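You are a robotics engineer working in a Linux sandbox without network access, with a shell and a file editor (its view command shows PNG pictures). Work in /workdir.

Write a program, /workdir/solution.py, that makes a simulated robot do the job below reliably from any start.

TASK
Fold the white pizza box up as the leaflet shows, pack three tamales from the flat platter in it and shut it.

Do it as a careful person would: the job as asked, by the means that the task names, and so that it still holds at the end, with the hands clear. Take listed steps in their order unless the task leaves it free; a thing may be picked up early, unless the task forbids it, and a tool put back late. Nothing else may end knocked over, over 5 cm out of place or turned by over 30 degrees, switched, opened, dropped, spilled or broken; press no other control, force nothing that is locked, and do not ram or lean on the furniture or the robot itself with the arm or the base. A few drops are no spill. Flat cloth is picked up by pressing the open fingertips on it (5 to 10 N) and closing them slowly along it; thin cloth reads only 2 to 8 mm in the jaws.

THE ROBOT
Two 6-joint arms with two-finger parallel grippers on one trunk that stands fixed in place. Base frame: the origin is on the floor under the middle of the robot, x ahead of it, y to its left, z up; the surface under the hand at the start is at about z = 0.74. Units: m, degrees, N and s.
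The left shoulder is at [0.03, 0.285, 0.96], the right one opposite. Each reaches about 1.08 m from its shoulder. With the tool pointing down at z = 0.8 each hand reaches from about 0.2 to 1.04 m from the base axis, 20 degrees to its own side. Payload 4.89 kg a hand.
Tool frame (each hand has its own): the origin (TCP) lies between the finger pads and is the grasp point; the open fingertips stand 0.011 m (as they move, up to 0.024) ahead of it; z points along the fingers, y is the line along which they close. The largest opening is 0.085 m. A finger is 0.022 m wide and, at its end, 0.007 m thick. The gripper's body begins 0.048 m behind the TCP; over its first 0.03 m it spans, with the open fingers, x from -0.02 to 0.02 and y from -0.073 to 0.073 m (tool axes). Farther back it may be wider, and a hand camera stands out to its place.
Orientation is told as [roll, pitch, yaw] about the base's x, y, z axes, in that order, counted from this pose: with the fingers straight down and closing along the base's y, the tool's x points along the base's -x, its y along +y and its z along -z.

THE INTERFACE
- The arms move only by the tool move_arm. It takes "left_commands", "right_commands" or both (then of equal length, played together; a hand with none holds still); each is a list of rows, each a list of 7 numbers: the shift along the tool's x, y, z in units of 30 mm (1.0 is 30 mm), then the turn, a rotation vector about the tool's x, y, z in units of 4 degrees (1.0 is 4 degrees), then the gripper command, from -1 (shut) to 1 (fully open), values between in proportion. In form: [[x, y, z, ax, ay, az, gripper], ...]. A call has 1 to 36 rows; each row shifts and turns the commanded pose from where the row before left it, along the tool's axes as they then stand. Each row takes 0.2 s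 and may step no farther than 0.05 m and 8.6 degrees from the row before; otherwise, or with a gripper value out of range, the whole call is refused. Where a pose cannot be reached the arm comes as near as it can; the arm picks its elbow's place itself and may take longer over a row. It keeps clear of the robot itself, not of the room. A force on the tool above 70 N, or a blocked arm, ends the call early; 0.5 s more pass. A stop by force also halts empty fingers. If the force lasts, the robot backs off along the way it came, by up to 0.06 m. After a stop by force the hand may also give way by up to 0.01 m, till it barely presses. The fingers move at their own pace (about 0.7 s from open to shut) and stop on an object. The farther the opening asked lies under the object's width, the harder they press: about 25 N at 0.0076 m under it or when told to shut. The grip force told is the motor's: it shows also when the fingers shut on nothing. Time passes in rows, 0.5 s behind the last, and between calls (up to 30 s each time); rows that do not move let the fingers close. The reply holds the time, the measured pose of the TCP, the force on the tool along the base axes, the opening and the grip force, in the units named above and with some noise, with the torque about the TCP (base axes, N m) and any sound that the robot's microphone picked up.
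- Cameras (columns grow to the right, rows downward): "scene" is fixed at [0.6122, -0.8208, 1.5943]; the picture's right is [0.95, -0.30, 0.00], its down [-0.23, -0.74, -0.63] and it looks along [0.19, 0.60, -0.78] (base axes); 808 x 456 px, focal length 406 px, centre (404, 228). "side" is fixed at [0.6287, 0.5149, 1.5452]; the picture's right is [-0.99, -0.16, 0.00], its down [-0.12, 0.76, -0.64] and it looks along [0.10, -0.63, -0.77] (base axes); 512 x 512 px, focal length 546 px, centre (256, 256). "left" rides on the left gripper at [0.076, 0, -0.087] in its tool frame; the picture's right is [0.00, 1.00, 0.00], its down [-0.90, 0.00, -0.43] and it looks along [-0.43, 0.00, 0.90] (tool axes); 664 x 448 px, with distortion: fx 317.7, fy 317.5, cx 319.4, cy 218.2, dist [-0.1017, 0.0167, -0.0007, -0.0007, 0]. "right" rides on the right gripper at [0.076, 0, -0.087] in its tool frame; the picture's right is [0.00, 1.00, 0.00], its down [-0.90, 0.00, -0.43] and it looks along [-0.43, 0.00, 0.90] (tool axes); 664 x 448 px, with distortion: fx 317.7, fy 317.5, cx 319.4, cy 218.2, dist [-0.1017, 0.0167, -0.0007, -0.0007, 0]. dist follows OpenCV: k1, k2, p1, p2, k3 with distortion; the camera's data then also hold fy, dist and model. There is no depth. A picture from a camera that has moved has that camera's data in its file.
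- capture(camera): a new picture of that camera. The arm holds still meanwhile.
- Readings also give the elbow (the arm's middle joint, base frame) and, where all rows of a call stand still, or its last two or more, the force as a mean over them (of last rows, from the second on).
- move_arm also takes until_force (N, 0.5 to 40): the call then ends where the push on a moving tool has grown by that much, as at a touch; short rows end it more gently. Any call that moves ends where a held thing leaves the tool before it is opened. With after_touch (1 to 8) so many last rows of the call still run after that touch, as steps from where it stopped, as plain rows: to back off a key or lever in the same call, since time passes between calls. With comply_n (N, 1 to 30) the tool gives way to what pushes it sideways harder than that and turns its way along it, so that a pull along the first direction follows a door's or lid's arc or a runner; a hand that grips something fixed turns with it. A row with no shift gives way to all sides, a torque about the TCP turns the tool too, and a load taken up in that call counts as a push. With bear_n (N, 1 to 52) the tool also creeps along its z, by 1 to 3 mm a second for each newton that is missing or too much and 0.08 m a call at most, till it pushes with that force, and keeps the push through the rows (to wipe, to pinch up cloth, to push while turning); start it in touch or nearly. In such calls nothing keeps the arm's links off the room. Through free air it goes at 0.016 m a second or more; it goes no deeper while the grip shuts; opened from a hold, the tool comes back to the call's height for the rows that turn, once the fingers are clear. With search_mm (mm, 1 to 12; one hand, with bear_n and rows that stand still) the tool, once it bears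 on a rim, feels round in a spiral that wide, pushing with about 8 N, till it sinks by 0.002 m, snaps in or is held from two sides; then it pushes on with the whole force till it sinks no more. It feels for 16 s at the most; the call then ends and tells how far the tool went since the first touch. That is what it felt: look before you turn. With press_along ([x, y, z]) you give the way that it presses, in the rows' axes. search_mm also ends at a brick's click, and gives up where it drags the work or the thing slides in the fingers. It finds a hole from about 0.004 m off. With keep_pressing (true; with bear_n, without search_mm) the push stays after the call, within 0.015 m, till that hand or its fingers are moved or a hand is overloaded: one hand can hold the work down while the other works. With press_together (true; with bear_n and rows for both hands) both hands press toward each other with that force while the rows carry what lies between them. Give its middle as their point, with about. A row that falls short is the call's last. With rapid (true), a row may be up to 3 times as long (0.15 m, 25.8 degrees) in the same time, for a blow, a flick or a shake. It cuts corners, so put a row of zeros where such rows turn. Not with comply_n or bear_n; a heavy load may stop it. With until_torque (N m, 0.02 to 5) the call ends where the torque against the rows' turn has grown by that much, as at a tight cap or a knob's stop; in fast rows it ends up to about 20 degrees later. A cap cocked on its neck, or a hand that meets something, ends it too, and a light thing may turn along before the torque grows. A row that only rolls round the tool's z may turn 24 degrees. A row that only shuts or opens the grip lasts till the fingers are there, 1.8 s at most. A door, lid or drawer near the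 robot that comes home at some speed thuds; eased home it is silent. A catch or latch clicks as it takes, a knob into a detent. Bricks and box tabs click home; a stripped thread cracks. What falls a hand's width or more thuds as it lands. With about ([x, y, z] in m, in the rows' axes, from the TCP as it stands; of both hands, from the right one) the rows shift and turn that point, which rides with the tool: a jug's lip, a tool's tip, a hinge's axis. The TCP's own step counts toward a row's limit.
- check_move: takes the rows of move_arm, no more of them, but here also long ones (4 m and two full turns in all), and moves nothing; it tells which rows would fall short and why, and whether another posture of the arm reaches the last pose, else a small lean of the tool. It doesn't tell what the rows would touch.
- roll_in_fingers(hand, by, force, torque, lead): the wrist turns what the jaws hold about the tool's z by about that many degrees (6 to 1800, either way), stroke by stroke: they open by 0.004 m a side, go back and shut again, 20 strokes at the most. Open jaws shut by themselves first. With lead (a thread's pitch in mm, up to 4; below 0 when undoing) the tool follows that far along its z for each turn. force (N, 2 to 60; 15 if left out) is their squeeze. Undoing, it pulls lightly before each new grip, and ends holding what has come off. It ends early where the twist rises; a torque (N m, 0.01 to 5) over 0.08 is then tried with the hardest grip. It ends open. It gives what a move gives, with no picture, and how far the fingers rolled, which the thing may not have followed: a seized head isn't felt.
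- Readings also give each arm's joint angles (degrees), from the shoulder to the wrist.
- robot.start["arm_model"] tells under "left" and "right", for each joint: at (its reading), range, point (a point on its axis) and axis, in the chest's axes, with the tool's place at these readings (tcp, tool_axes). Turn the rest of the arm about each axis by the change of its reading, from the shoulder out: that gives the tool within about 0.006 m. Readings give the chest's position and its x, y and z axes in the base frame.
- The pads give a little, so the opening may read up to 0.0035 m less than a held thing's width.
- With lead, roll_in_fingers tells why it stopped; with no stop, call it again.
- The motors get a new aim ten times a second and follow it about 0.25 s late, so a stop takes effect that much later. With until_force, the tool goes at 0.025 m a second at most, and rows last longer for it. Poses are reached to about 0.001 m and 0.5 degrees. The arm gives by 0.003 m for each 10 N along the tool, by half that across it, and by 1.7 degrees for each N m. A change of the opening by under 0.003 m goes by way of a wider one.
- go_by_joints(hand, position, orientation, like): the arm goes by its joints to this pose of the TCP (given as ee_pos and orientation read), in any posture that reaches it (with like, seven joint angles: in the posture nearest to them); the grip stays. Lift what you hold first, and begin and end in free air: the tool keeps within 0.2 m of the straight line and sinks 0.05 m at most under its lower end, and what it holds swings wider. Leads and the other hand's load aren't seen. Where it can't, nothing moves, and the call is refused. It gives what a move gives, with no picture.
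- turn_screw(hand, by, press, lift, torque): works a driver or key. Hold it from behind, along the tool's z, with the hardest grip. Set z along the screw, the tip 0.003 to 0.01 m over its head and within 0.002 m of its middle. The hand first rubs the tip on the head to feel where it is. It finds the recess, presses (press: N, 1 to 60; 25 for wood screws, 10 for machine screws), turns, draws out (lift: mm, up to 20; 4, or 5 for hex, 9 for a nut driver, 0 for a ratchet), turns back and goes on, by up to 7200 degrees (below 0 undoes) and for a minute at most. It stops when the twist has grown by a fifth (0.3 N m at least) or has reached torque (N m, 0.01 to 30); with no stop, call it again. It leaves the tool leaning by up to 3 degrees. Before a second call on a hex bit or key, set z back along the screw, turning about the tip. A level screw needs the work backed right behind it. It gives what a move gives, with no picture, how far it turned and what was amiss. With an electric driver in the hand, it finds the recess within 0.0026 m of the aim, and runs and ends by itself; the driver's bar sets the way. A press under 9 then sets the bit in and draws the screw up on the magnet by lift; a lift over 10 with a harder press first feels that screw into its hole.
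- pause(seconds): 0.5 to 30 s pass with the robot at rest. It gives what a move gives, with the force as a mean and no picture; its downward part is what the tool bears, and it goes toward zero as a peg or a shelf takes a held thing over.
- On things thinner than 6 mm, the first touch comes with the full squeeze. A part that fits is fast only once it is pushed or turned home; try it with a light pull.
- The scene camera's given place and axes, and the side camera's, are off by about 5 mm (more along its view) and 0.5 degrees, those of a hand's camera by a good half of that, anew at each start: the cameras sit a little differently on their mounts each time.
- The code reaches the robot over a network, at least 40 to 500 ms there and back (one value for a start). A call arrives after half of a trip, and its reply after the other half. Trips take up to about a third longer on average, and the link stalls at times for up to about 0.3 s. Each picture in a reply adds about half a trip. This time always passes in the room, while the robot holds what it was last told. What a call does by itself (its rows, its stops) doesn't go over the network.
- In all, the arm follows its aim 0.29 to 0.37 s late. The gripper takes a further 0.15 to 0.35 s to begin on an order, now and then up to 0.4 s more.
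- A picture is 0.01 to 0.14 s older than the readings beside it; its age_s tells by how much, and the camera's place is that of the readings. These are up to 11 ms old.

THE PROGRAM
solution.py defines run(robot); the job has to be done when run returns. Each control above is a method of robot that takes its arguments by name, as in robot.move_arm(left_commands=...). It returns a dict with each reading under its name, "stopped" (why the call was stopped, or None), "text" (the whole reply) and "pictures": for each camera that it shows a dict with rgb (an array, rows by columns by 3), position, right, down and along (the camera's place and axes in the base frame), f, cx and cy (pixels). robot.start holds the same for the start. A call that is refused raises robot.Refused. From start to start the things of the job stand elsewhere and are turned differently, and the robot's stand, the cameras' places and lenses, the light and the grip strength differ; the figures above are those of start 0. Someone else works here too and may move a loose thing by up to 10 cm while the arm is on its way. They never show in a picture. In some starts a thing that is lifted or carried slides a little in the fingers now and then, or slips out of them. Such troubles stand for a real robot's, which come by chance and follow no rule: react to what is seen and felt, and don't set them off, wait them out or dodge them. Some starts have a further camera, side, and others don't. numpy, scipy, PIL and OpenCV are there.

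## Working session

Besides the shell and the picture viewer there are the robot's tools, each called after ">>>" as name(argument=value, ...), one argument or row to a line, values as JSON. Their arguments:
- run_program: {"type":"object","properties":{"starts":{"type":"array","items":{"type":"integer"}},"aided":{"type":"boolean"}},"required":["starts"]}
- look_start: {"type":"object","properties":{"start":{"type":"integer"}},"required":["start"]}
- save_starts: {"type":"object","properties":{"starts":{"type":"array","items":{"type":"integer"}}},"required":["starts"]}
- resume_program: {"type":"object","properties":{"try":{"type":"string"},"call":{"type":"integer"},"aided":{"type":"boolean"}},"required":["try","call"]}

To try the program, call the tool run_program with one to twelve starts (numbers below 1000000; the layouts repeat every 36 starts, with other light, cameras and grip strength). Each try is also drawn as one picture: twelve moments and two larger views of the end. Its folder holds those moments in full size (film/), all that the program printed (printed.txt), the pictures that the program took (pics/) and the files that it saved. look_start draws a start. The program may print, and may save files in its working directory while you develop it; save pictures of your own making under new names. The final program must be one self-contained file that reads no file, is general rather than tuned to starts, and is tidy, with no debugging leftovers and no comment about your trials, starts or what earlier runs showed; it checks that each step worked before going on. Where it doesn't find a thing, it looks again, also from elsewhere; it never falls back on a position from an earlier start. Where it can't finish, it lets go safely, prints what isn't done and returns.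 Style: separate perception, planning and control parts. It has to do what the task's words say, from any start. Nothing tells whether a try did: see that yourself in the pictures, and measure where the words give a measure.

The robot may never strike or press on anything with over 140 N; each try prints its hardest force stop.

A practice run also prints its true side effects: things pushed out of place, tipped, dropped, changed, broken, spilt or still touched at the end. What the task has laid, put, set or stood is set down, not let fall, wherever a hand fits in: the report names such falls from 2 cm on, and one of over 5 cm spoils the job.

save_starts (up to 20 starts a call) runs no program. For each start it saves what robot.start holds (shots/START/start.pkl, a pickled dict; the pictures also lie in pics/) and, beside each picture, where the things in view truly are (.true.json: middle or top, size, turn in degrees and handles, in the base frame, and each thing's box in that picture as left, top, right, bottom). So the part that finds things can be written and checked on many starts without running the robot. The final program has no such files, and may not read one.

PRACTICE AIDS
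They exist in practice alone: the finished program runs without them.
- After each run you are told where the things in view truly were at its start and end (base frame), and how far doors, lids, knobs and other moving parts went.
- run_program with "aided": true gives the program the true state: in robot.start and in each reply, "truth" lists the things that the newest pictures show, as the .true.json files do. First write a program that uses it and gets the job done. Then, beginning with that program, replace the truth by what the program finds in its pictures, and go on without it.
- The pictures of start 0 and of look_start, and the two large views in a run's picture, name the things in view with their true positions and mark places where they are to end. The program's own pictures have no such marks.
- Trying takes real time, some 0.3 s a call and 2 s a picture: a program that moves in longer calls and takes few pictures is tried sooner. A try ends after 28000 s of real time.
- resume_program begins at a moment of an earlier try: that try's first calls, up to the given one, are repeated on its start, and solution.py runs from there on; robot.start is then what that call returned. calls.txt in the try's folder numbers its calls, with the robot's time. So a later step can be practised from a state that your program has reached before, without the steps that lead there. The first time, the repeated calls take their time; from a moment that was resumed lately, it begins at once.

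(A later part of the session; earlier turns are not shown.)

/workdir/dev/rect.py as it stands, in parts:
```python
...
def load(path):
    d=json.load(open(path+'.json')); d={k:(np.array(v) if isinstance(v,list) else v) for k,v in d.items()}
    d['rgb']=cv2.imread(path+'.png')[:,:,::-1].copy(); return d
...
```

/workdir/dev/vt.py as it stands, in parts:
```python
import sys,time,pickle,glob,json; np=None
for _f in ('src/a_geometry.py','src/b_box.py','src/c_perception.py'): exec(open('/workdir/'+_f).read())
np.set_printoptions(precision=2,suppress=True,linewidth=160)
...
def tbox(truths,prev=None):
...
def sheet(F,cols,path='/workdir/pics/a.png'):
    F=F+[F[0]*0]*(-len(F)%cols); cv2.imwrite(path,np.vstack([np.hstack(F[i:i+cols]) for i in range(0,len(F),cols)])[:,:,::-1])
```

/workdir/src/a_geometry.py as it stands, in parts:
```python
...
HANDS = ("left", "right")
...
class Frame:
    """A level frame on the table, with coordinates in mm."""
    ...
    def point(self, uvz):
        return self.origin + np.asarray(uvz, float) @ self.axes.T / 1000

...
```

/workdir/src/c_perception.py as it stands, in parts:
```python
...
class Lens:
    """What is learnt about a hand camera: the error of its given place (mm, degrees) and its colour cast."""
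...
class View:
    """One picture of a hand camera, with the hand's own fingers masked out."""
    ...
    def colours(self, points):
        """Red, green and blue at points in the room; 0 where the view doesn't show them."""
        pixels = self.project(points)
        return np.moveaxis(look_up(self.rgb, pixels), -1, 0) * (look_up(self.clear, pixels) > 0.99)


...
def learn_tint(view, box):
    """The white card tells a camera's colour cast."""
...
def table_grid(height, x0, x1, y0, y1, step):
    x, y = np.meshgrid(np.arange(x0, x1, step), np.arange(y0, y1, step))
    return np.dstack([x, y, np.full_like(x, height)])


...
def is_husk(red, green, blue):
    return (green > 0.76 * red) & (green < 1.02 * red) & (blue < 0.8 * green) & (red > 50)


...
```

```bash
cd /workdir; cat runs/028_start0/log.txt | cut -c1-200 | head -150
```

```text
variant 2
#2 5s [press] 751,-257,-171 |L -0.8,0.6,11 |R -3,-0.2,20
#3 9s [dragged] 683,-212,-177 |L 4,-5,14 |R 7,-4,22
#4 11s [up] 681,-211,-178 |L -0.5,-0.4,-0.7 |R 0.1,0.5,-1.0
#17 29s [push -6 z=-5.1] 683,-211,-177 |L 0.0,1.8,23 |R -10,-2.6,1.9
#18 33s [lift] 685,-211,-177 RS=52 |L 4,0.8,23 |R -8,-1.2,4
#19 35s [rel] 685,-211,-177 RS=22 |L 1.2,1.7,24 |R 0.0,-0.3,-1.1
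#23 44s [held] 685,-211,-177 RS=148 RF=-34 RB=-34 |L 4,0.6,22 |R -8,-2.4,12
#24 46s [rel] 685,-211,-177 RS=86 RF=-15 RB=-15 |L 3,2.5,23 |R 0.3,0.1,-0.3
#31 56s [push -2 z=0.0] 682,-211,-178 RS=86 RF=-15 RB=-15 |L -3.0,2.8,25 |R 13,-1.8,0.2
#32 60s [lift] 681,-211,-178 RS=86 LS=50 RF=-15 RB=-15 |L -4,4,25 |R 12,-2.3,6
#33 62s [rel] 681,-211,-178 RS=86 LS=21 RF=-15 RB=-15 |L -6,2.2,25 |R -0.3,0.1,-0.4
#37 72s [held] 681,-211,-178 RS=86 LS=147 RF=-15 LF=-28 RB=-15 LB=-28 |L -5,2.8,26 |R 7,-0.5,12
#38 74s [rel] 681,-211,-178 RS=86 LS=85 RF=-15 LF=-12 RB=-15 LB=-12 |L -6,1.9,25 |R 0.6,-0.4,-0.2
#50 92s [ear] 682,-211,-178 RS=83 LS=85 RF=-15 LF=-12 RB=164 LB=-12 |L -2.2,-0.6,13 |R 0.3,0.1,0.2
#51 94s [rel] 682,-211,-178 RS=82 LS=85 RF=-15 LF=-12 RB=88 |L -1.8,-0.2,12 |R 0.3,1.2,0.0
#52 100s [ear] 682,-211,-178 RS=82 LS=83 RF=-15 LF=-12 RB=88 LB=161 |L -3.0,0.8,12 |R -0.1,-0.1,1.3
#53 102s [rel] 682,-211,-178 RS=82 LS=82 RF=-15 LF=-12 RB=88 LB=86 |L -3.0,-0.7,13 |R 0.4,-0.3,-0.3
#65 120s [ear] 682,-211,-178 RS=82 LS=82 RF=165 LF=-11 RB=88 LB=86 |L 0.6,0.7,-0.4 |R -2.2,-1.0,14
#66 122s [rel] 682,-211,-178 RS=82 LS=82 RF=88 LF=-11 RB=88 LB=86 |L -1.4,0.2,0.3 |R -2.5,-1.6,12
#67 128s [ear] 682,-211,-178 RS=82 LS=82 RF=88 LF=164 RB=88 LB=86 |L -0.2,-0.3,0.3 |R -2.4,-2.3,14
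#68 130s [rel] 682,-211,-178 RS=82 LS=82 RF=88 LF=90 RB=88 LB=86 |L -0.6,0.0,-0.1 |R -1.5,-2.2,13
#81 146s [push -2 z=-0.1] 683,-211,-178 RS=82 LS=82 RF=88 LF=89 RB=88 LB=86 |L 0.9,12,4 |R -7,-1.0,26
#82 153s [lift] 684,-212,-178 RS=82 LS=82 RF=88 LF=89 RB=88 LB=86 FW=40 WT=16 IW=12 |L 0.2,2.9,2.1 |R -4,-2.2,25
#83 155s [rel] 684,-212,-178 RS=82 LS=82 RF=88 LF=89 RB=88 LB=86 FW=14 WT=4 |L 0.4,-0.3,-0.3 |R -5,-3,26
#88 166s [up] 684,-212,-178 RS=82 LS=82 RF=89 LF=89 RB=88 LB=86 FW=86 WT=8 IW=4 |L 0.0,1.6,0.6 |R -5,-2.6,25
#89 168s [roll30] 684,-212,-178 RS=81 LS=81 RF=98 LF=98 RB=88 LB=86 FW=92 WT=17 IW=12 |L -0.4,1.9,2.8 |R -4,-1.8,25
#90 170s [roll60] 684,-212,-178 RS=81 LS=81 RF=105 LF=104 RB=88 LB=86 FW=92 WT=41 IW=14 |L 0.5,0.0,4 |R -4,-1.8,25
#91 172s [roll90] 684,-212,-178 RS=84 LS=84 RF=102 LF=102 RB=88 LB=86 FW=90 WT=68 IW=15 |L 1.9,-1.9,9 |R -4,-1.8,25
#92 174s [roll(-59, 44)] 684,-212,-178 RS=91 LS=92 RF=96 LF=96 RB=88 LB=86 FW=88 WT=95 IW=13 |L 2.2,-1.1,7 |R -4,-1.3,25
#93 175s [roll(-63, 30)] 684,-212,-178 RS=90 LS=91 RF=90 LF=90 RB=88 LB=86 FW=88 WT=97 IW=45 |L 0.5,-2.7,4 |R -4,-1.9,26
#97 181s [pinch 19.1] 685,-210,-178 RS=90 LS=90 RF=90 LF=90 RB=88 LB=86 FW=89 WT=87 IW=77 |L 2.1,-4,-3 |R -4,1.3,25
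#99 186s [pinch 18.2] 685,-209,-178 RS=89 LS=89 RF=90 LF=90 RB=88 LB=86 FW=89 WT=86 IW=79 |L -1.8,-1.8,-2.9 |R -3,3.0,25
#101 190s [pinch 14.2] 685,-209,-178 RS=88 LS=88 RF=90 LF=90 RB=88 LB=86 FW=89 WT=74 IW=98 |L -2.4,1.9,-1.0 |R -2.5,2.2,25
#105 198s [over] 687,-212,-178 RS=88 LS=88 RF=90 LF=90 RB=87 LB=86 FW=90 WT=71 IW=109 |L -0.8,-0.2,-0.8 |R -0.5,0.4,-0.4
#106 200s [press52 9.0] 687,-212,-178,t1 RS=88 LS=88 RF=90 LF=90 RB=87 LB=86 FW=90 WT=72 IW=108 |L 1.1,0.2,-3 |R -0.4,-1.0,12
#107 {'heard': 'click, click'}
#107 202s [press45 9.2] 687,-212,-178 RS=89 LS=89 RF=90 LF=90 RB=87 LB=86 FW=90 WT=83 IW=98 |L -2.0,1.2,-1.8 |R 1.6,-2.1,23 heard:click, click
#108 204s [press39 9.2] 687,-212,-178,t1 RS=89 LS=89 RF=90 LF=90 RB=87 LB=86 FW=90 WT=92 IW=88 |L 1.6,0.6,2.6 |R -3,-3,32
#110 208s [off] 687,-212,-178 RS=90 LS=90 RF=90 LF=90 RB=87 FW=90 WT=93 IW=87 |L -0.1,-1.4,4 |R -0.6,-0.8,0.3
#112 213s [carried] 679,-115,-180 RS=90 LS=90 RF=90 LF=90 FW=90 WT=92 IW=87 |L 0.2,-0.4,-0.7 |R 0.4,-0.4,-0.3
#123 230s [push -6 z=-6.4] 681,-116,-180 RS=90 LS=90 RB=87 LB=86 WT=92 IW=87 |L 0.5,1.6,23 |R -10,0.4,4
#124 234s [lift] 682,-116,-179 RS=90 LS=90 RB=87 LB=86 WT=92 IW=87 RW=46 |L 5,0.0,22 |R -12,-2.1,5
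#125 236s [rel] 682,-116,-179 RS=90 LS=90 RB=87 LB=86 WT=92 IW=87 RW=19 |L 4,0.7,22 |R 0.2,0.6,-0.7
#129 246s [held] 682,-116,-179 RS=90 LS=90 RB=87 LB=86 WT=92 IW=87 RW=162 |L 5,0.3,23 |R -2.1,-1.2,4
#130 247s [rel] 682,-116,-179 RS=90 LS=90 RB=87 LB=86 WT=92 IW=87 RW=95 |L 5,0.7,21 |R 0.2,1.2,0.1
#136 256s [push -2 z=0.1] 681,-116,-180 RS=90 LS=90 RB=87 LB=86 IW=88 RW=95 |L -4,2.3,24 |R 14,-2.5,1.7
#137 260s [lift] 680,-116,-180 RS=90 LS=90 RB=87 LB=86 IW=88 RW=95 LW=49 |L -5,2.9,24 |R 13,-3,5
#138 261s [rel] 680,-116,-180 RS=90 LS=90 RB=87 LB=86 IW=88 RW=95 LW=21 |L -4,3,24 |R -0.2,-0.1,0.7
#142 271s [held] 680,-116,-180 RS=90 LS=90 RB=87 LB=86 WT=92 IW=88 RW=95 LW=163 |L -4,2.8,23 |R 2.2,-1.0,1.8
#143 273s [rel] 680,-116,-180 RS=90 LS=90 RB=87 LB=86 WT=92 IW=88 RW=95 LW=95 |L -4,1.6,23 |R -0.3,-0.1,-0.3
#156 290s [push -2 z=0.3] 682,-115,-180 RS=90 LS=90 RB=87 LB=86 WT=92 IW=88 RW=95 LW=95 |L -4,9,24 |R -0.3,-19,-0.2
#157 294s [lift] 682,-114,-180 RS=90 LS=90 RB=87 LB=86 WT=92 IW=88 RW=95 LW=95 FL=53 |L -2.9,8,23 |R -2.2,-13,13
#158 295s [rel] 682,-115,-180 RS=90 LS=90 RB=87 LB=86 WT=92 IW=88 RW=95 LW=95 FL=23 |L -4,8,24 |R 0.3,-0.6,1.3
#160 301s [held] 682,-115,-180 RS=90 LS=90 RB=87 LB=86 WT=92 IW=88 RW=95 LW=95 FL=86 |L -2.2,8,23 |R 0.1,-2.6,0.4
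#161 302s [rel] 682,-115,-180 RS=90 LS=90 RB=87 LB=86 WT=92 IW=88 RW=95 LW=95 FL=47 |L -2.1,8,23 |R 0.0,-0.3,0.1
#172 316s [grip 37.3 24.2] 682,-115,-180 LS=90 RF=90 LF=90 FW=90 WT=92 IW=88 RW=95 LW=95 FL=47 |L 0.5,0.3,0.0 |R 0.0,-0.4,-0.2
#174 319s [up 37.3] 682,-115,-180 LS=90 RF=90 LF=90 FW=90 WT=92 IW=88 RW=95 LW=95 FL=47 |L 0.1,-0.3,-0.7 |R -0.1,0.2,0.4
#179 {'stopped': "stopped in row 6 (left hand): the force on the tool changed by as much as was asked; the commanded pose now lies on the row's line, as far along as
#179 326s [down True [  0.7 -41.8  35.5]] 682,-115,-180 RS=90 LS=90 RF=90 LF=90 RB=87 LB=86 FW=90 WT=92 IW=88 FL=47 |L -0.6,0.2,1.0 |R 0.3,0.1,-0.2
#182 331s [left] 682,-112,-180 RS=90 LS=90 RF=90 LF=90 RB=87 LB=86 FW=90 WT=92 IW=88 FL=47 |L 0.1,0.0,0.9 |R 0.1,0.2,-0.9
[(array([  0., -44.,  14.]), -180.0), (array([-155., -328.,   19.]), 136.0), (array([-100., -276.,   19.]), 131.0)]
#191 341s [grip 37.6 24.4] 682,-112,-180 LS=90 RF=90 LF=90 FW=90 WT=92 IW=88 RW=95 LW=95 FL=47 |L -0.7,0.0,0.1 |R -0.9,0.6,-0.7
#193 344s [up 37.6] 682,-112,-180 LS=90 RF=90 LF=90 FW=90 WT=92 IW=88 RW=95 LW=95 FL=47 |L 0.4,0.3,-0.7 |R 0.0,0.0,0.2
#199 {'stopped': "stopped in row 6 (left hand): the force on the tool changed by as much as was asked; the commanded pose now lies on the row's line, as far along as
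#199 354s [down True [-1.   9.2 36.2]] 682,-112,-180 RS=90 LS=90 RF=90 LF=90 RB=87 LB=86 FW=90 WT=92 IW=88 FL=47 |L 0.1,0.4,1.4 |R 0.3,0.2,0.0
#202 359s [left] 682,-112,-180 RS=90 LS=90 RF=90 LF=90 RB=87 LB=86 FW=90 WT=92 IW=88 FL=47 |L -0.5,-0.1,1.2 |R -0.1,1.2,-0.9
[(array([  0., -47.,  14.]), -179.0), (array([-0., 10., 14.]), -180.0), (array([-154., -326.,   19.]), 136.0)]
#211 370s [grip 37.1 25.0] 682,-112,-180 LF=90 LB=86 FW=90 WT=92 IW=88 RW=95 LW=95 FL=47 |L 1.0,0.3,0.4 |R 0.0,0.1,-0.9
#213 373s [up 37.1] 682,-112,-180 LF=90 LB=86 FW=90 WT=92 IW=88 RW=95 LW=95 FL=47 |L -0.1,-0.6,0.4 |R -0.3,0.4,-0.9
#219 {'stopped': "stopped in row 6 (left hand): the force on the tool changed by as much as was asked; the commanded pose now lies on the row's line, as far along as
#219 384s [down True [ 1.6 62.5 35.6]] 682,-112,-180 RS=90 LS=90 RF=90 LF=90 RB=87 LB=86 FW=90 WT=92 IW=88 FL=47 |L -0.2,0.5,0.8 |R 0.3,0.5,1.1
#222 389s [left] 682,-112,-180 RS=90 LS=90 RF=90 LF=90 RB=87 LB=86 FW=90 WT=92 IW=88 FL=47 |L 0.4,-0.3,1.0 |R 0.4,-0.5,-0.2
[(array([  1., -47.,  14.]), -179.0), (array([-0.,  9., 14.]), -180.0), (array([ 2., 63., 14.]), -179.0)]
#230 398s [grip 2.9] 681,-114,-180 RS=90 LS=90 RF=90 LF=90 FW=90 WT=92 IW=89 RW=90 FL=47 |L -1.0,0.8,0.2 |R -0.1,0.9,-0.2
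#231 402s [lifted] 681,-114,180,t1 RS=90 LS=90 RF=90 LF=90 RB=88 FW=90 WT=92 IW=89 LID=2 RW=89 FL=47 |L 0.8,1.4,0.1 |R -0.5,-1.8,-1.5
#232 406s [rel] 682,-115,-180 RS=90 LS=90 RF=90 LF=90 LB=86 FW=90 WT=92 IW=89 RW=90 FL=47 |L -0.7,-1.3,0.6 |R 0.7,-0.3,0.1
#236 413s [back up] 681,-115,-180 RS=90 LS=90 RF=90 LF=90 FW=90 WT=92 IW=89 LID=10 RW=90 LW=95 FL=47 |L 0.5,-0.8,0.5 |R 0.6,-0.7,0.4
#239 422s [lid60] 681,-116,-180 RS=90 LS=89 RF=90 FW=90 WT=90 IW=89 BW=90 LID=60 RW=90 LW=95 FL=46 |L -0.5,0.1,-0.6 |R 0.4,-0.2,0.3
#243 427s [over flap] 681,-116,-180 RS=89 LS=89 RF=90 LF=90 FW=90 WT=90 IW=89 LID=60 RW=90 LW=95 FL=51 |L -0.4,0.2,0.3 |R 0.5,-0.4,0.0
#244 428s [taken] 681,-116,-180 RS=89 LS=89 RF=90 LF=90 FW=90 WT=90 IW=89 LID=65 RW=90 LW=95 FL=52 |L -0.5,0.5,1.2 |R 0.2,-0.5,-0.1
#245 432s [backstop] 682,-116,-180 RF=90 LF=90 RB=90 LB=90 FW=90 WT=90 IW=89 BW=90 LID=62 LW=95 FL=56 |L -0.3,1.5,1.1 |R 0.5,-2.2,0.7
#246 436s [bent] 681,-116,-180 RF=90 LF=90 RB=90 LB=90 FW=90 WT=90 IW=89 BW=88 LID=74 LW=95 FL=108 |L 0.2,4,1.1 |R 1.1,-4,0.3
#247 438s [tucked] 681,-115,-180 RF=90 LF=90 RB=90 LB=90 FW=90 WT=90 IW=89 BW=88 LID=82 LW=95 FL=106 |L 1.0,3,0.1 |R -0.2,-4,-0.1
#250 443s [on top] 681,-121,-180 RS=89 LS=89 RF=90 LF=90 FW=90 WT=90 IW=89 LID=83 RW=90 LW=95 FL=92 |L 0.0,0.4,-0.2 |R 0.1,0.0,-0.3
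#252 446s [left off] 681,-121,-180 RS=89 LS=89 RF=90 LF=90 FW=90 WT=90 IW=89 LID=84 RW=90 LW=95 FL=92 |L 0.2,0.5,0.7 |R 0.3,-0.9,-0.7
#255 449s [pressed] 681,-121,-180 RS=89 LS=89 RF=90 LF=90 FW=90 WT=90 IW=89 LID=93 RW=90 LW=94 FL=86 |L 0.7,0.0,0.5 |R -0.2,-0.4,1.6
```

View /workdir/start0/pics/000_scene.png

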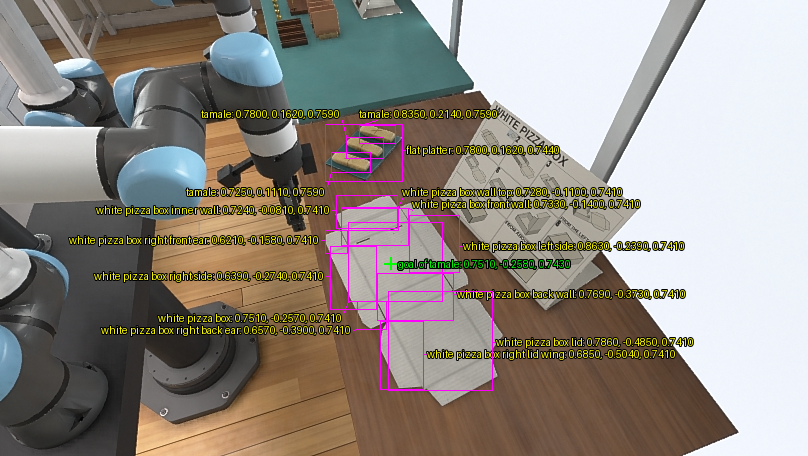

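```bash
cd /workdir; ls -t pics | head -40; ls shots | head -50; ls dev; cat runs/028_start0/printed.txt | head -20
```

```text
a.png
r.png
l009.png
l007.png
l004.png
l002.png
all2.png
all1.png
all0.png
0
1
10
11
12
13
14
15
16
17
18
19
2
20
21
22
23
24
25
26
27
28
29
3
30
31
32
33
34
35
4
5
6
7
8
9
base.py
devkit.py
e1.py
e10.py
e11.py
e12.py
e13.py
e14.py
e15.py
e2.py
e3.py
e4.py
e5.py
e6.py
e7.py
e8.py
e9.py
edges.py
geo.py
job.py
kin.py
layouts.pkl
lk.py
lsim.py
lt.py
mont.py
rect.py
s1.pkl
s2.pkl
s3.pkl
s4.pkl
s5.pkl
s6.pkl
steps.py
sv.py
t1.py
t2.py
t3.py
t4.py
t5.py
t6.py
t7.py
t8.py
v1.py
v2.py
v3.py
vt.py
Traceback (most recent call last):
  File "solution.py", line 480, in run
    J.lid_up(); J.shut(fl)
                ~~~~~~^^^^
  File "solution.py", line 471, in shut
    s.go(push,A.raised(push,10),A.raised(push,100),step=20); A.wait(5); s.look('end'); tell(A,'end')
                                                                                       ~~~~^^^^^^^^^
  File "solution.py", line 221, in tell
    log(f"#{NCALL[0]} {r['time_s']:.0f}s [{tag}]",*b,*o,'|L',f('left'),'|R',f('right'),*snd)
                       ~^^^^^^^^^^
KeyError: 'time_s'
```

```bash
cd /workdir; cat > dev/v4.py <<'E'
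exec(open('/workdir/dev/vt.py').read())
LY=pickle.load(open('/workdir/dev/layouts.pkl','rb')); F=[]
for s in [1,2,3,4,5,6,7,8,9,10,11,29]:
    o=pickle.load(open(f'/workdir/runs/013_start{s}/survey.pkl','rb')); M={h:Lens() for h in HANDS}
    mk=lambda:[View(p,M[c],85) for c,p,r in o]; V=mk(); T=tbox([r['truth'] for c,p,r in o])
    for v in V[:2]: learn_tint(v,T)
    V=mk()
    pts=np.vstack([Frame([*t[:2],0.74],t[2]).point([(u,v,28) for u in range(-45,46,3) for v in range(-10,11,3)]) for t in LY[s]['tam']])
    c=V[0].colours(pts); c=c[:,c[0]>0]
    q=lambda a:np.percentile(a,[3,25,50,75,97]).round(2)
    print(s,'tam R',q(c[0]),'g/r',q(c[1]/c[0]),'b/g',q(c[2]/c[1]),'(g-b)/(r-b)',q((c[1]-c[2])/(c[0]-c[2])))
    sp=table_grid(0.74,LY[s]['edge']+0.02,1.1,-0.6,0.44,0.004).reshape(-1,3)
    P=np.array(LY[s]['platter']).mean(0); sp=sp[np.hypot(*(sp[:,:2]-P).T)>0.16]
    c=np.hstack([v.colours(sp) for v in V[:2]]); c=c[:,(c[0]>30)&(c[2]<0.85*c[1])]
    q=lambda a:np.percentile(a,[3,50,90,99,99.8]).round(2)
    print('   tab R',q(c[0]),'g/r',q(c[1]/c[0]),'b/g',q(c[2]/c[1]),'(g-b)/(r-b)',q((c[1]-c[2])/(c[0]-c[2])))
    F.append(cv2.resize(np.uint8(np.clip(V[0].rgb,0,255)),None,fx=.7,fy=.7,interpolation=cv2.INTER_AREA))
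sheet(F,3)
E
python3 dev/v4.py
```

```text
1 tam R [192.44 218.22 222.46 226.24 231.57] g/r [0.87 0.9  0.91 0.92 0.93] b/g [0.69 0.73 0.74 0.74 0.75] (g-b)/(r-b) [0.68 0.71 0.73 0.74 0.77]
   tab R [127.58 144.67 153.31 163.74 168.37] g/r [0.73 0.76 0.78 0.79 0.81] b/g [0.74 0.79 0.83 0.85 0.85] (g-b)/(r-b) [0.36 0.4  0.42 0.43 0.44]
2 tam R [185.46 207.74 211.97 214.49 218.18] g/r [0.87 0.9  0.91 0.92 0.93] b/g [0.69 0.73 0.74 0.75 0.77] (g-b)/(r-b) [0.66 0.71 0.73 0.74 0.76]
   tab R [129.7  149.24 161.13 182.96 198.7 ] g/r [0.72 0.75 0.77 0.82 0.84] b/g [0.73 0.77 0.82 0.85 0.85] (g-b)/(r-b) [0.36 0.4  0.42 0.54 0.57]
3 tam R [190.18 221.02 224.47 226.37 230.8 ] g/r [0.88 0.91 0.92 0.92 0.93] b/g [0.7  0.75 0.75 0.76 0.79] (g-b)/(r-b) [0.68 0.72 0.73 0.74 0.76]
   tab R [125.4  142.82 154.43 196.7  212.24] g/r [0.74 0.76 0.79 0.85 0.87] b/g [0.74 0.79 0.82 0.85 0.85] (g-b)/(r-b) [0.38 0.41 0.42 0.58 0.61]
4 tam R [198.96 217.81 220.79 222.93 225.63] g/r [0.89 0.92 0.93 0.94 0.95] b/g [0.7  0.75 0.76 0.77 0.83] (g-b)/(r-b) [0.7  0.75 0.77 0.78 0.8 ]
   tab R [143.05 161.84 174.25 199.79 214.13] g/r [0.74 0.76 0.79 0.86 0.89] b/g [0.73 0.77 0.82 0.84 0.85] (g-b)/(r-b) [0.39 0.42 0.44 0.62 0.66]
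5 tam R [162.8  183.45 188.36 191.19 203.72] g/r [0.87 0.9  0.91 0.91 0.94] b/g [0.7  0.74 0.75 0.75 0.85] (g-b)/(r-b) [0.66 0.7  0.71 0.72 0.74]
   tab R [109.26 137.05 148.5  157.   160.62] g/r [0.74 0.76 0.78 0.79 0.83] b/g [0.74 0.78 0.82 0.84 0.85] (g-b)/(r-b) [0.37 0.41 0.43 0.44 0.45]
6 tam R [171.65 194.83 198.82 201.75 205.39] g/r [0.88 0.91 0.91 0.92 0.93] b/g [0.7  0.74 0.75 0.76 0.77] (g-b)/(r-b) [0.69 0.71 0.73 0.74 0.75]
   tab R [118.21 141.55 153.38 173.74 194.78] g/r [0.74 0.76 0.78 0.85 0.87] b/g [0.75 0.79 0.82 0.84 0.85] (g-b)/(r-b) [0.37 0.4  0.42 0.58 0.61]
7 tam R [192.24 216.5  220.13 222.08 226.51] g/r [0.88 0.91 0.92 0.92 0.93] b/g [0.7  0.74 0.75 0.76 0.8 ] (g-b)/(r-b) [0.69 0.72 0.74 0.75 0.77]
   tab R [135.23 153.76 165.   174.07 177.73] g/r [0.74 0.76 0.79 0.8  0.82] b/g [0.73 0.78 0.83 0.85 0.85] (g-b)/(r-b) [0.38 0.41 0.43 0.44 0.45]
8 tam R [176.31 200.96 205.56 209.92 215.17] g/r [0.87 0.9  0.91 0.91 0.92] b/g [0.7  0.74 0.74 0.75 0.76] (g-b)/(r-b) [0.67 0.7  0.72 0.73 0.75]
   tab R [113.98 134.69 143.62 180.33 216.78] g/r [0.73 0.76 0.78 0.85 0.87] b/g [0.74 0.8  0.84 0.85 0.85] (g-b)/(r-b) [0.35 0.39 0.41 0.57 0.59]
9 tam R [204.77 230.02 233.09 235.95 241.32] g/r [0.87 0.91 0.92 0.92 0.93] b/g [0.69 0.74 0.74 0.75 0.77] (g-b)/(r-b) [0.68 0.72 0.74 0.74 0.76]
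   tab R [131.32 150.07 161.82 213.75 226.11] g/r [0.73 0.76 0.78 0.85 0.88] b/g [0.73 0.78 0.83 0.85 0.85] (g-b)/(r-b) [0.37 0.41 0.43 0.61 0.63]
10 tam R [173.54 193.93 198.   201.2  204.71] g/r [0.88 0.91 0.91 0.92 0.93] b/g [0.71 0.74 0.75 0.76 0.85] (g-b)/(r-b) [0.67 0.71 0.72 0.73 0.74]
   tab R [116.12 138.   146.85 188.95 198.41] g/r [0.74 0.76 0.78 0.87 0.89] b/g [0.75 0.79 0.82 0.85 0.85] (g-b)/(r-b) [0.37 0.4  0.41 0.62 0.64]
11 tam R [194.77 218.95 224.5  229.7  234.44] g/r [0.88 0.91 0.92 0.92 0.93] b/g [0.71 0.74 0.75 0.76 0.79] (g-b)/(r-b) [0.68 0.71 0.73 0.74 0.76]
   tab R [120.78 147.13 162.32 199.51 217.89] g/r [0.74 0.76 0.78 0.86 0.87] b/g [0.74 0.78 0.81 0.84 0.85] (g-b)/(r-b) [0.38 0.41 0.43 0.6  0.62]
29 tam R [176.23 196.6  201.64 205.19 210.04] g/r [0.89 0.91 0.92 0.92 0.94] b/g [0.71 0.74 0.75 0.76 0.83] (g-b)/(r-b) [0.69 0.72 0.74 0.75 0.76]
   tab R [120.26 137.92 147.69 184.05 197.06] g/r [0.73 0.76 0.78 0.85 0.89] b/g [0.73 0.78 0.81 0.84 0.85] (g-b)/(r-b) [0.38 0.41 0.43 0.6  0.62]
```

View /workdir/pics/a.png

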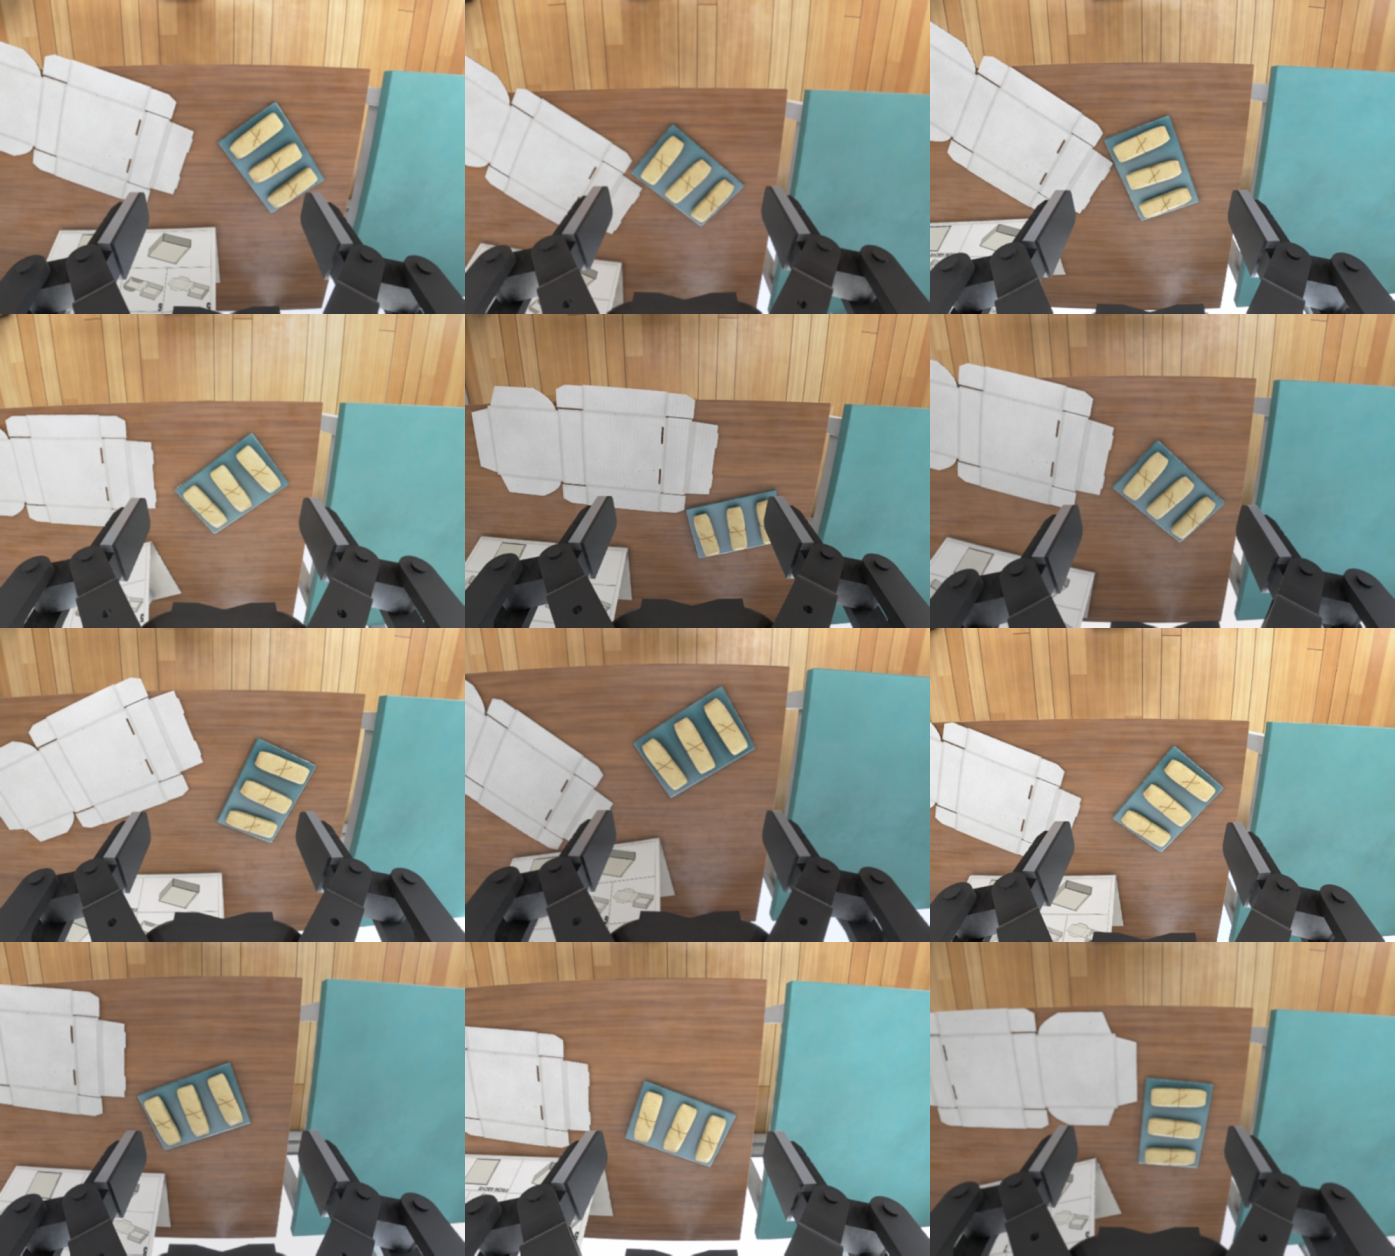

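```bash
cd /workdir; cat shots/0/pics/000_scene.true.json | python3 -c "
import json,sys
d=json.load(sys.stdin)
for t in (d if isinstance(d,list) else d.get('things',d)): print(str(t)[:260])
" | head -30; ls shots/0 shots/0/pics
```

```text
{'name': 'white pizza box', 'centre': [0.751, -0.257, 0.741], 'size': [0.173, 0.183, 0.003], 'yaw': -171.0, 'tilt': 0, 'foot_top_z': [0.74, 0.743], 'box': [348, 222, 442, 301]}
{'name': 'tamale', 'centre': [0.725, 0.111, 0.759], 'size': [0.12, 0.039, 0.023], 'yaw': 137.0, 'tilt': 0, 'foot_top_z': [0.748, 0.771], 'box': [331, 152, 370, 172]}
{'name': 'white pizza box inside', 'top': [0.751, -0.258, 0.743], 'size': [0.146, 0.146], 'yaw': -171.0}
{'name': 'tamale', 'centre': [0.835, 0.214, 0.759], 'size': [0.12, 0.039, 0.023], 'yaw': 136.0, 'tilt': 0, 'foot_top_z': [0.748, 0.771], 'box': [359, 125, 395, 143]}
{'name': 'tamale', 'centre': [0.78, 0.162, 0.759], 'size': [0.12, 0.039, 0.023], 'yaw': 131.0, 'tilt': 0, 'foot_top_z': [0.748, 0.771], 'box': [346, 137, 383, 158]}
{'name': 'white pizza box right side', 'centre': [0.639, -0.274, 0.741], 'moves': 'turns', 'axis': [-0.15, 0.99, 0.0], 'pivot': [0.665, -0.27, 0.741], 'now': 0.0, 'shut_open': [90.0, 0.0], 'box': [330, 246, 376, 309]}
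{'name': 'white pizza box right back ear', 'centre': [0.657, -0.39, 0.741], 'handles': [[0.665, -0.412, 0.741]], 'moves': 'turns', 'axis': [-0.99, -0.15, 0.0], 'pivot': [0.652, -0.361, 0.741], 'now': 0.0, 'shut_open': [90.0, 0.0], 'box': [357, 301, 386, 329]}
{'name': 'white pizza box right front ear', 'centre': [0.621, -0.158, 0.741], 'handles': [[0.622, -0.135, 0.741]], 'moves': 'turns', 'axis': [0.99, 0.15, 0.0], 'pivot': [0.625, -0.187, 0.741], 'now': -0.0, 'shut_open': [90.0, 0.0], 'box': [325, 230, 347, 253]}
{'name': 'flat platter', 'centre': [0.78, 0.162, 0.744], 'size': [0.15, 0.22, 0.008], 'yaw': 133.0, 'tilt': 0, 'foot_top_z': [0.74, 0.748], 'box': [325, 124, 402, 181]}
{'name': 'white pizza box back wall', 'centre': [0.769, -0.373, 0.741], 'moves': 'turns', 'axis': [-0.99, -0.15, 0.0], 'pivot': [0.765, -0.347, 0.741], 'now': -0.0, 'shut_open': [90.0, 0.0], 'box': [377, 273, 453, 320]}
{'name': 'white pizza box front wall', 'centre': [0.733, -0.14, 0.741], 'moves': 'turns', 'axis': [0.99, 0.15, 0.0], 'pivot': [0.737, -0.166, 0.741], 'now': -0.0, 'shut_open': [90.0, 0.0], 'box': [341, 208, 408, 245]}
{'name': 'white pizza box right lid wing', 'centre': [0.685, -0.504, 0.741], 'handles': [[0.671, -0.519, 0.741]], 'moves': 'turns', 'axis': [-0.15, 0.99, 0.0], 'pivot': [0.705, -0.498, 0.741], 'now': 0.0, 'shut_open': [90.0, 0.0], 'box': [380, 321, 423, 389]}
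{'name': 'white pizza box wall top', 'centre': [0.728, -0.11, 0.741], 'moves': 'turns', 'axis': [0.99, 0.15, 0.0], 'pivot': [0.729, -0.114, 0.741], 'now': -0.0, 'shut_open': [90.0, 0.0], 'box': [341, 207, 398, 230]}
{'name': 'white pizza box inner wall', 'centre': [0.724, -0.081, 0.741], 'handles': [[0.721, -0.063, 0.741]], 'moves': 'turns', 'axis': [0.99, 0.15, 0.0], 'pivot': [0.728, -0.107, 0.741], 'now': -0.0, 'shut_open': [90.0, 0.0], 'box': [336, 195, 397, 228]}
{'name': 'white pizza box lid', 'centre': [0.786, -0.485, 0.741], 'moves': 'turns', 'axis': [-0.99, -0.15, 0.0], 'pivot': [0.773, -0.399, 0.741], 'now': 0.0, 'shut_open': [90.0, 0.0], 'box': [388, 291, 492, 390]}
{'name': 'white pizza box left side', 'centre': [0.863, -0.239, 0.741], 'moves': 'turns', 'axis': [0.15, -0.99, 0.0], 'pivot': [0.836, -0.243, 0.741], 'now': 0.0, 'shut_open': [90.0, 0.0], 'box': [409, 215, 459, 272]}
shots/0:
pics
start.pkl

shots/0/pics:
000_left.json
000_left.png
000_left.true.json
000_right.json
000_right.png
000_right.true.json
000_scene.json
000_scene.png
000_scene.true.json
000_side.json
000_side.png
000_side.true.json
```

```bash
cd /workdir; python3 - <<'E'
import re
p='src/c_perception.py'; s=open(p).read()
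s=s.replace("    return (green > 0.76 * red) & (green < 1.02 * red) & (blue < 0.8 * green) & (red > 50)",
"    return (green - blue > 0.57 * (red - blue)) & (green < 1.02 * red) & (blue < 0.84 * green) & (red > 50)")
open(p,'w').write(s)
E
python3 dev/v1.py; ls runs/001*/pics runs/002*/pics | head -30; python3 -c "
from PIL import Image
for n in ('l002','l004','l007','l009','r'): print(n,Image.open('/workdir/pics/'+n+'.png').size)"
```

```text
1 [-0.15 -0.35 -0.05] 0.90 0.94 -0.002 [0.99 1.   0.98] [1.04 1.   0.95] [[-1, 1, 1], [1, 1, 0]] [1.18 0.72 0.02 0.97]
2 [-0.32 -0.27  0.1 ] 0.68 0.96 0.002 [1.01 1.   0.95] [0.97 1.   0.97] [[0, 2, 0], [0, 3, 1], [0, 6, 0]] [1.29 0.59 0.02 0.77]
3 [ 0.25  1.61 -0.16] 0.50 0.92 0.002 [1.01 1.   0.98] [0.9  1.   1.04] [[1, 0, 2], [0, 1, 2], [1, 2, 2], [103, -213, -71]] [1.06 0.27 0.02 0.84]
4 [-0.45 -1.04  0.15] 0.79 0.95 0.002 [1.05 1.   0.95] [1.   1.   0.98] [[0, -2, -2], [0, -1, -2], [-2, -2, -3], [32, -141, 39]] [1.04 0.28 0.03 1.06]
5 [ 0.72 -0.38 -0.24] 0.51 0.95 -0.002 [0.98 1.   0.97] [1.04 1.   0.93] [[-3, -1, -2], [-4, -1, -3], [-6, 10, -4]] [1.82 0.43 0.02 0.75]
6 [0.02 0.83 0.02] 0.72 0.94 0.002 [1.   1.   0.98] [0.93 1.   1.02] [[1, 1, 0], [0, 2, 1], [0, 1, 2], [179, -126, -41]] [1.76 0.51 0.03 0.96]
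7 [ 0.48 -0.27  0.19] 0.52 0.94 0.000 [1.02 1.   0.96] [1.09 1.   0.92] [[1, -1, 0], [-3, -1, 0], [-2, -1, 0]] [1.12 0.31 0.02 0.89]
8 [-0.47 -1.06 -0.13] 0.69 0.95 0.002 [0.96 1.   0.99] [1.02 1.   0.98] [[-4, -2, -2], [0, -2, 2], [-4, -4, -2]] [1.5  0.41 0.03 1.02]
9 [-0.58 -0.44 -0.02] 0.88 0.94 -0.004 [1.04 1.   0.93] [1.03 1.   0.94] [[-5, 2, -1], [-6, 0, -2], [-6, -1, -2]] [1.08 0.25 0.02 0.77]
10 [0.13 0.9  0.02] 0.83 0.94 0.004 [1.01 1.   1.01] [1.   1.   0.99] [[-1, -1, 0], [102, -165, 23], [0, -2, 0], [0, -3, -2]] [0.98 0.27 0.02 0.79]
11 [0.08 0.56 0.  ] 0.77 0.94 0.000 [1.   1.   0.97] [0.99 1.   0.97] [[192, -122, -18], [0, 3, 1], [-1, 3, 1], [1, 3, -1]] [1.   0.26 0.02 0.87]
29 [ 0.55 -0.02  0.18] 0.88 0.93 0.000 [0.98 1.   0.97] [0.99 1.   0.96] [[-2, -1, 1], [-1, -1, 1], [-2, -1, 2], [57, -159, 88]] [0.98 0.27 0.02 0.82]
l002 (1660, 1120)
l004 (1660, 1120)
l007 (1660, 1120)
l009 (1660, 1120)
r (1500, 800)ls: cannot access 'runs/001*/pics': No such file or directory
ls: cannot access 'runs/002*/pics': No such file or directory
```

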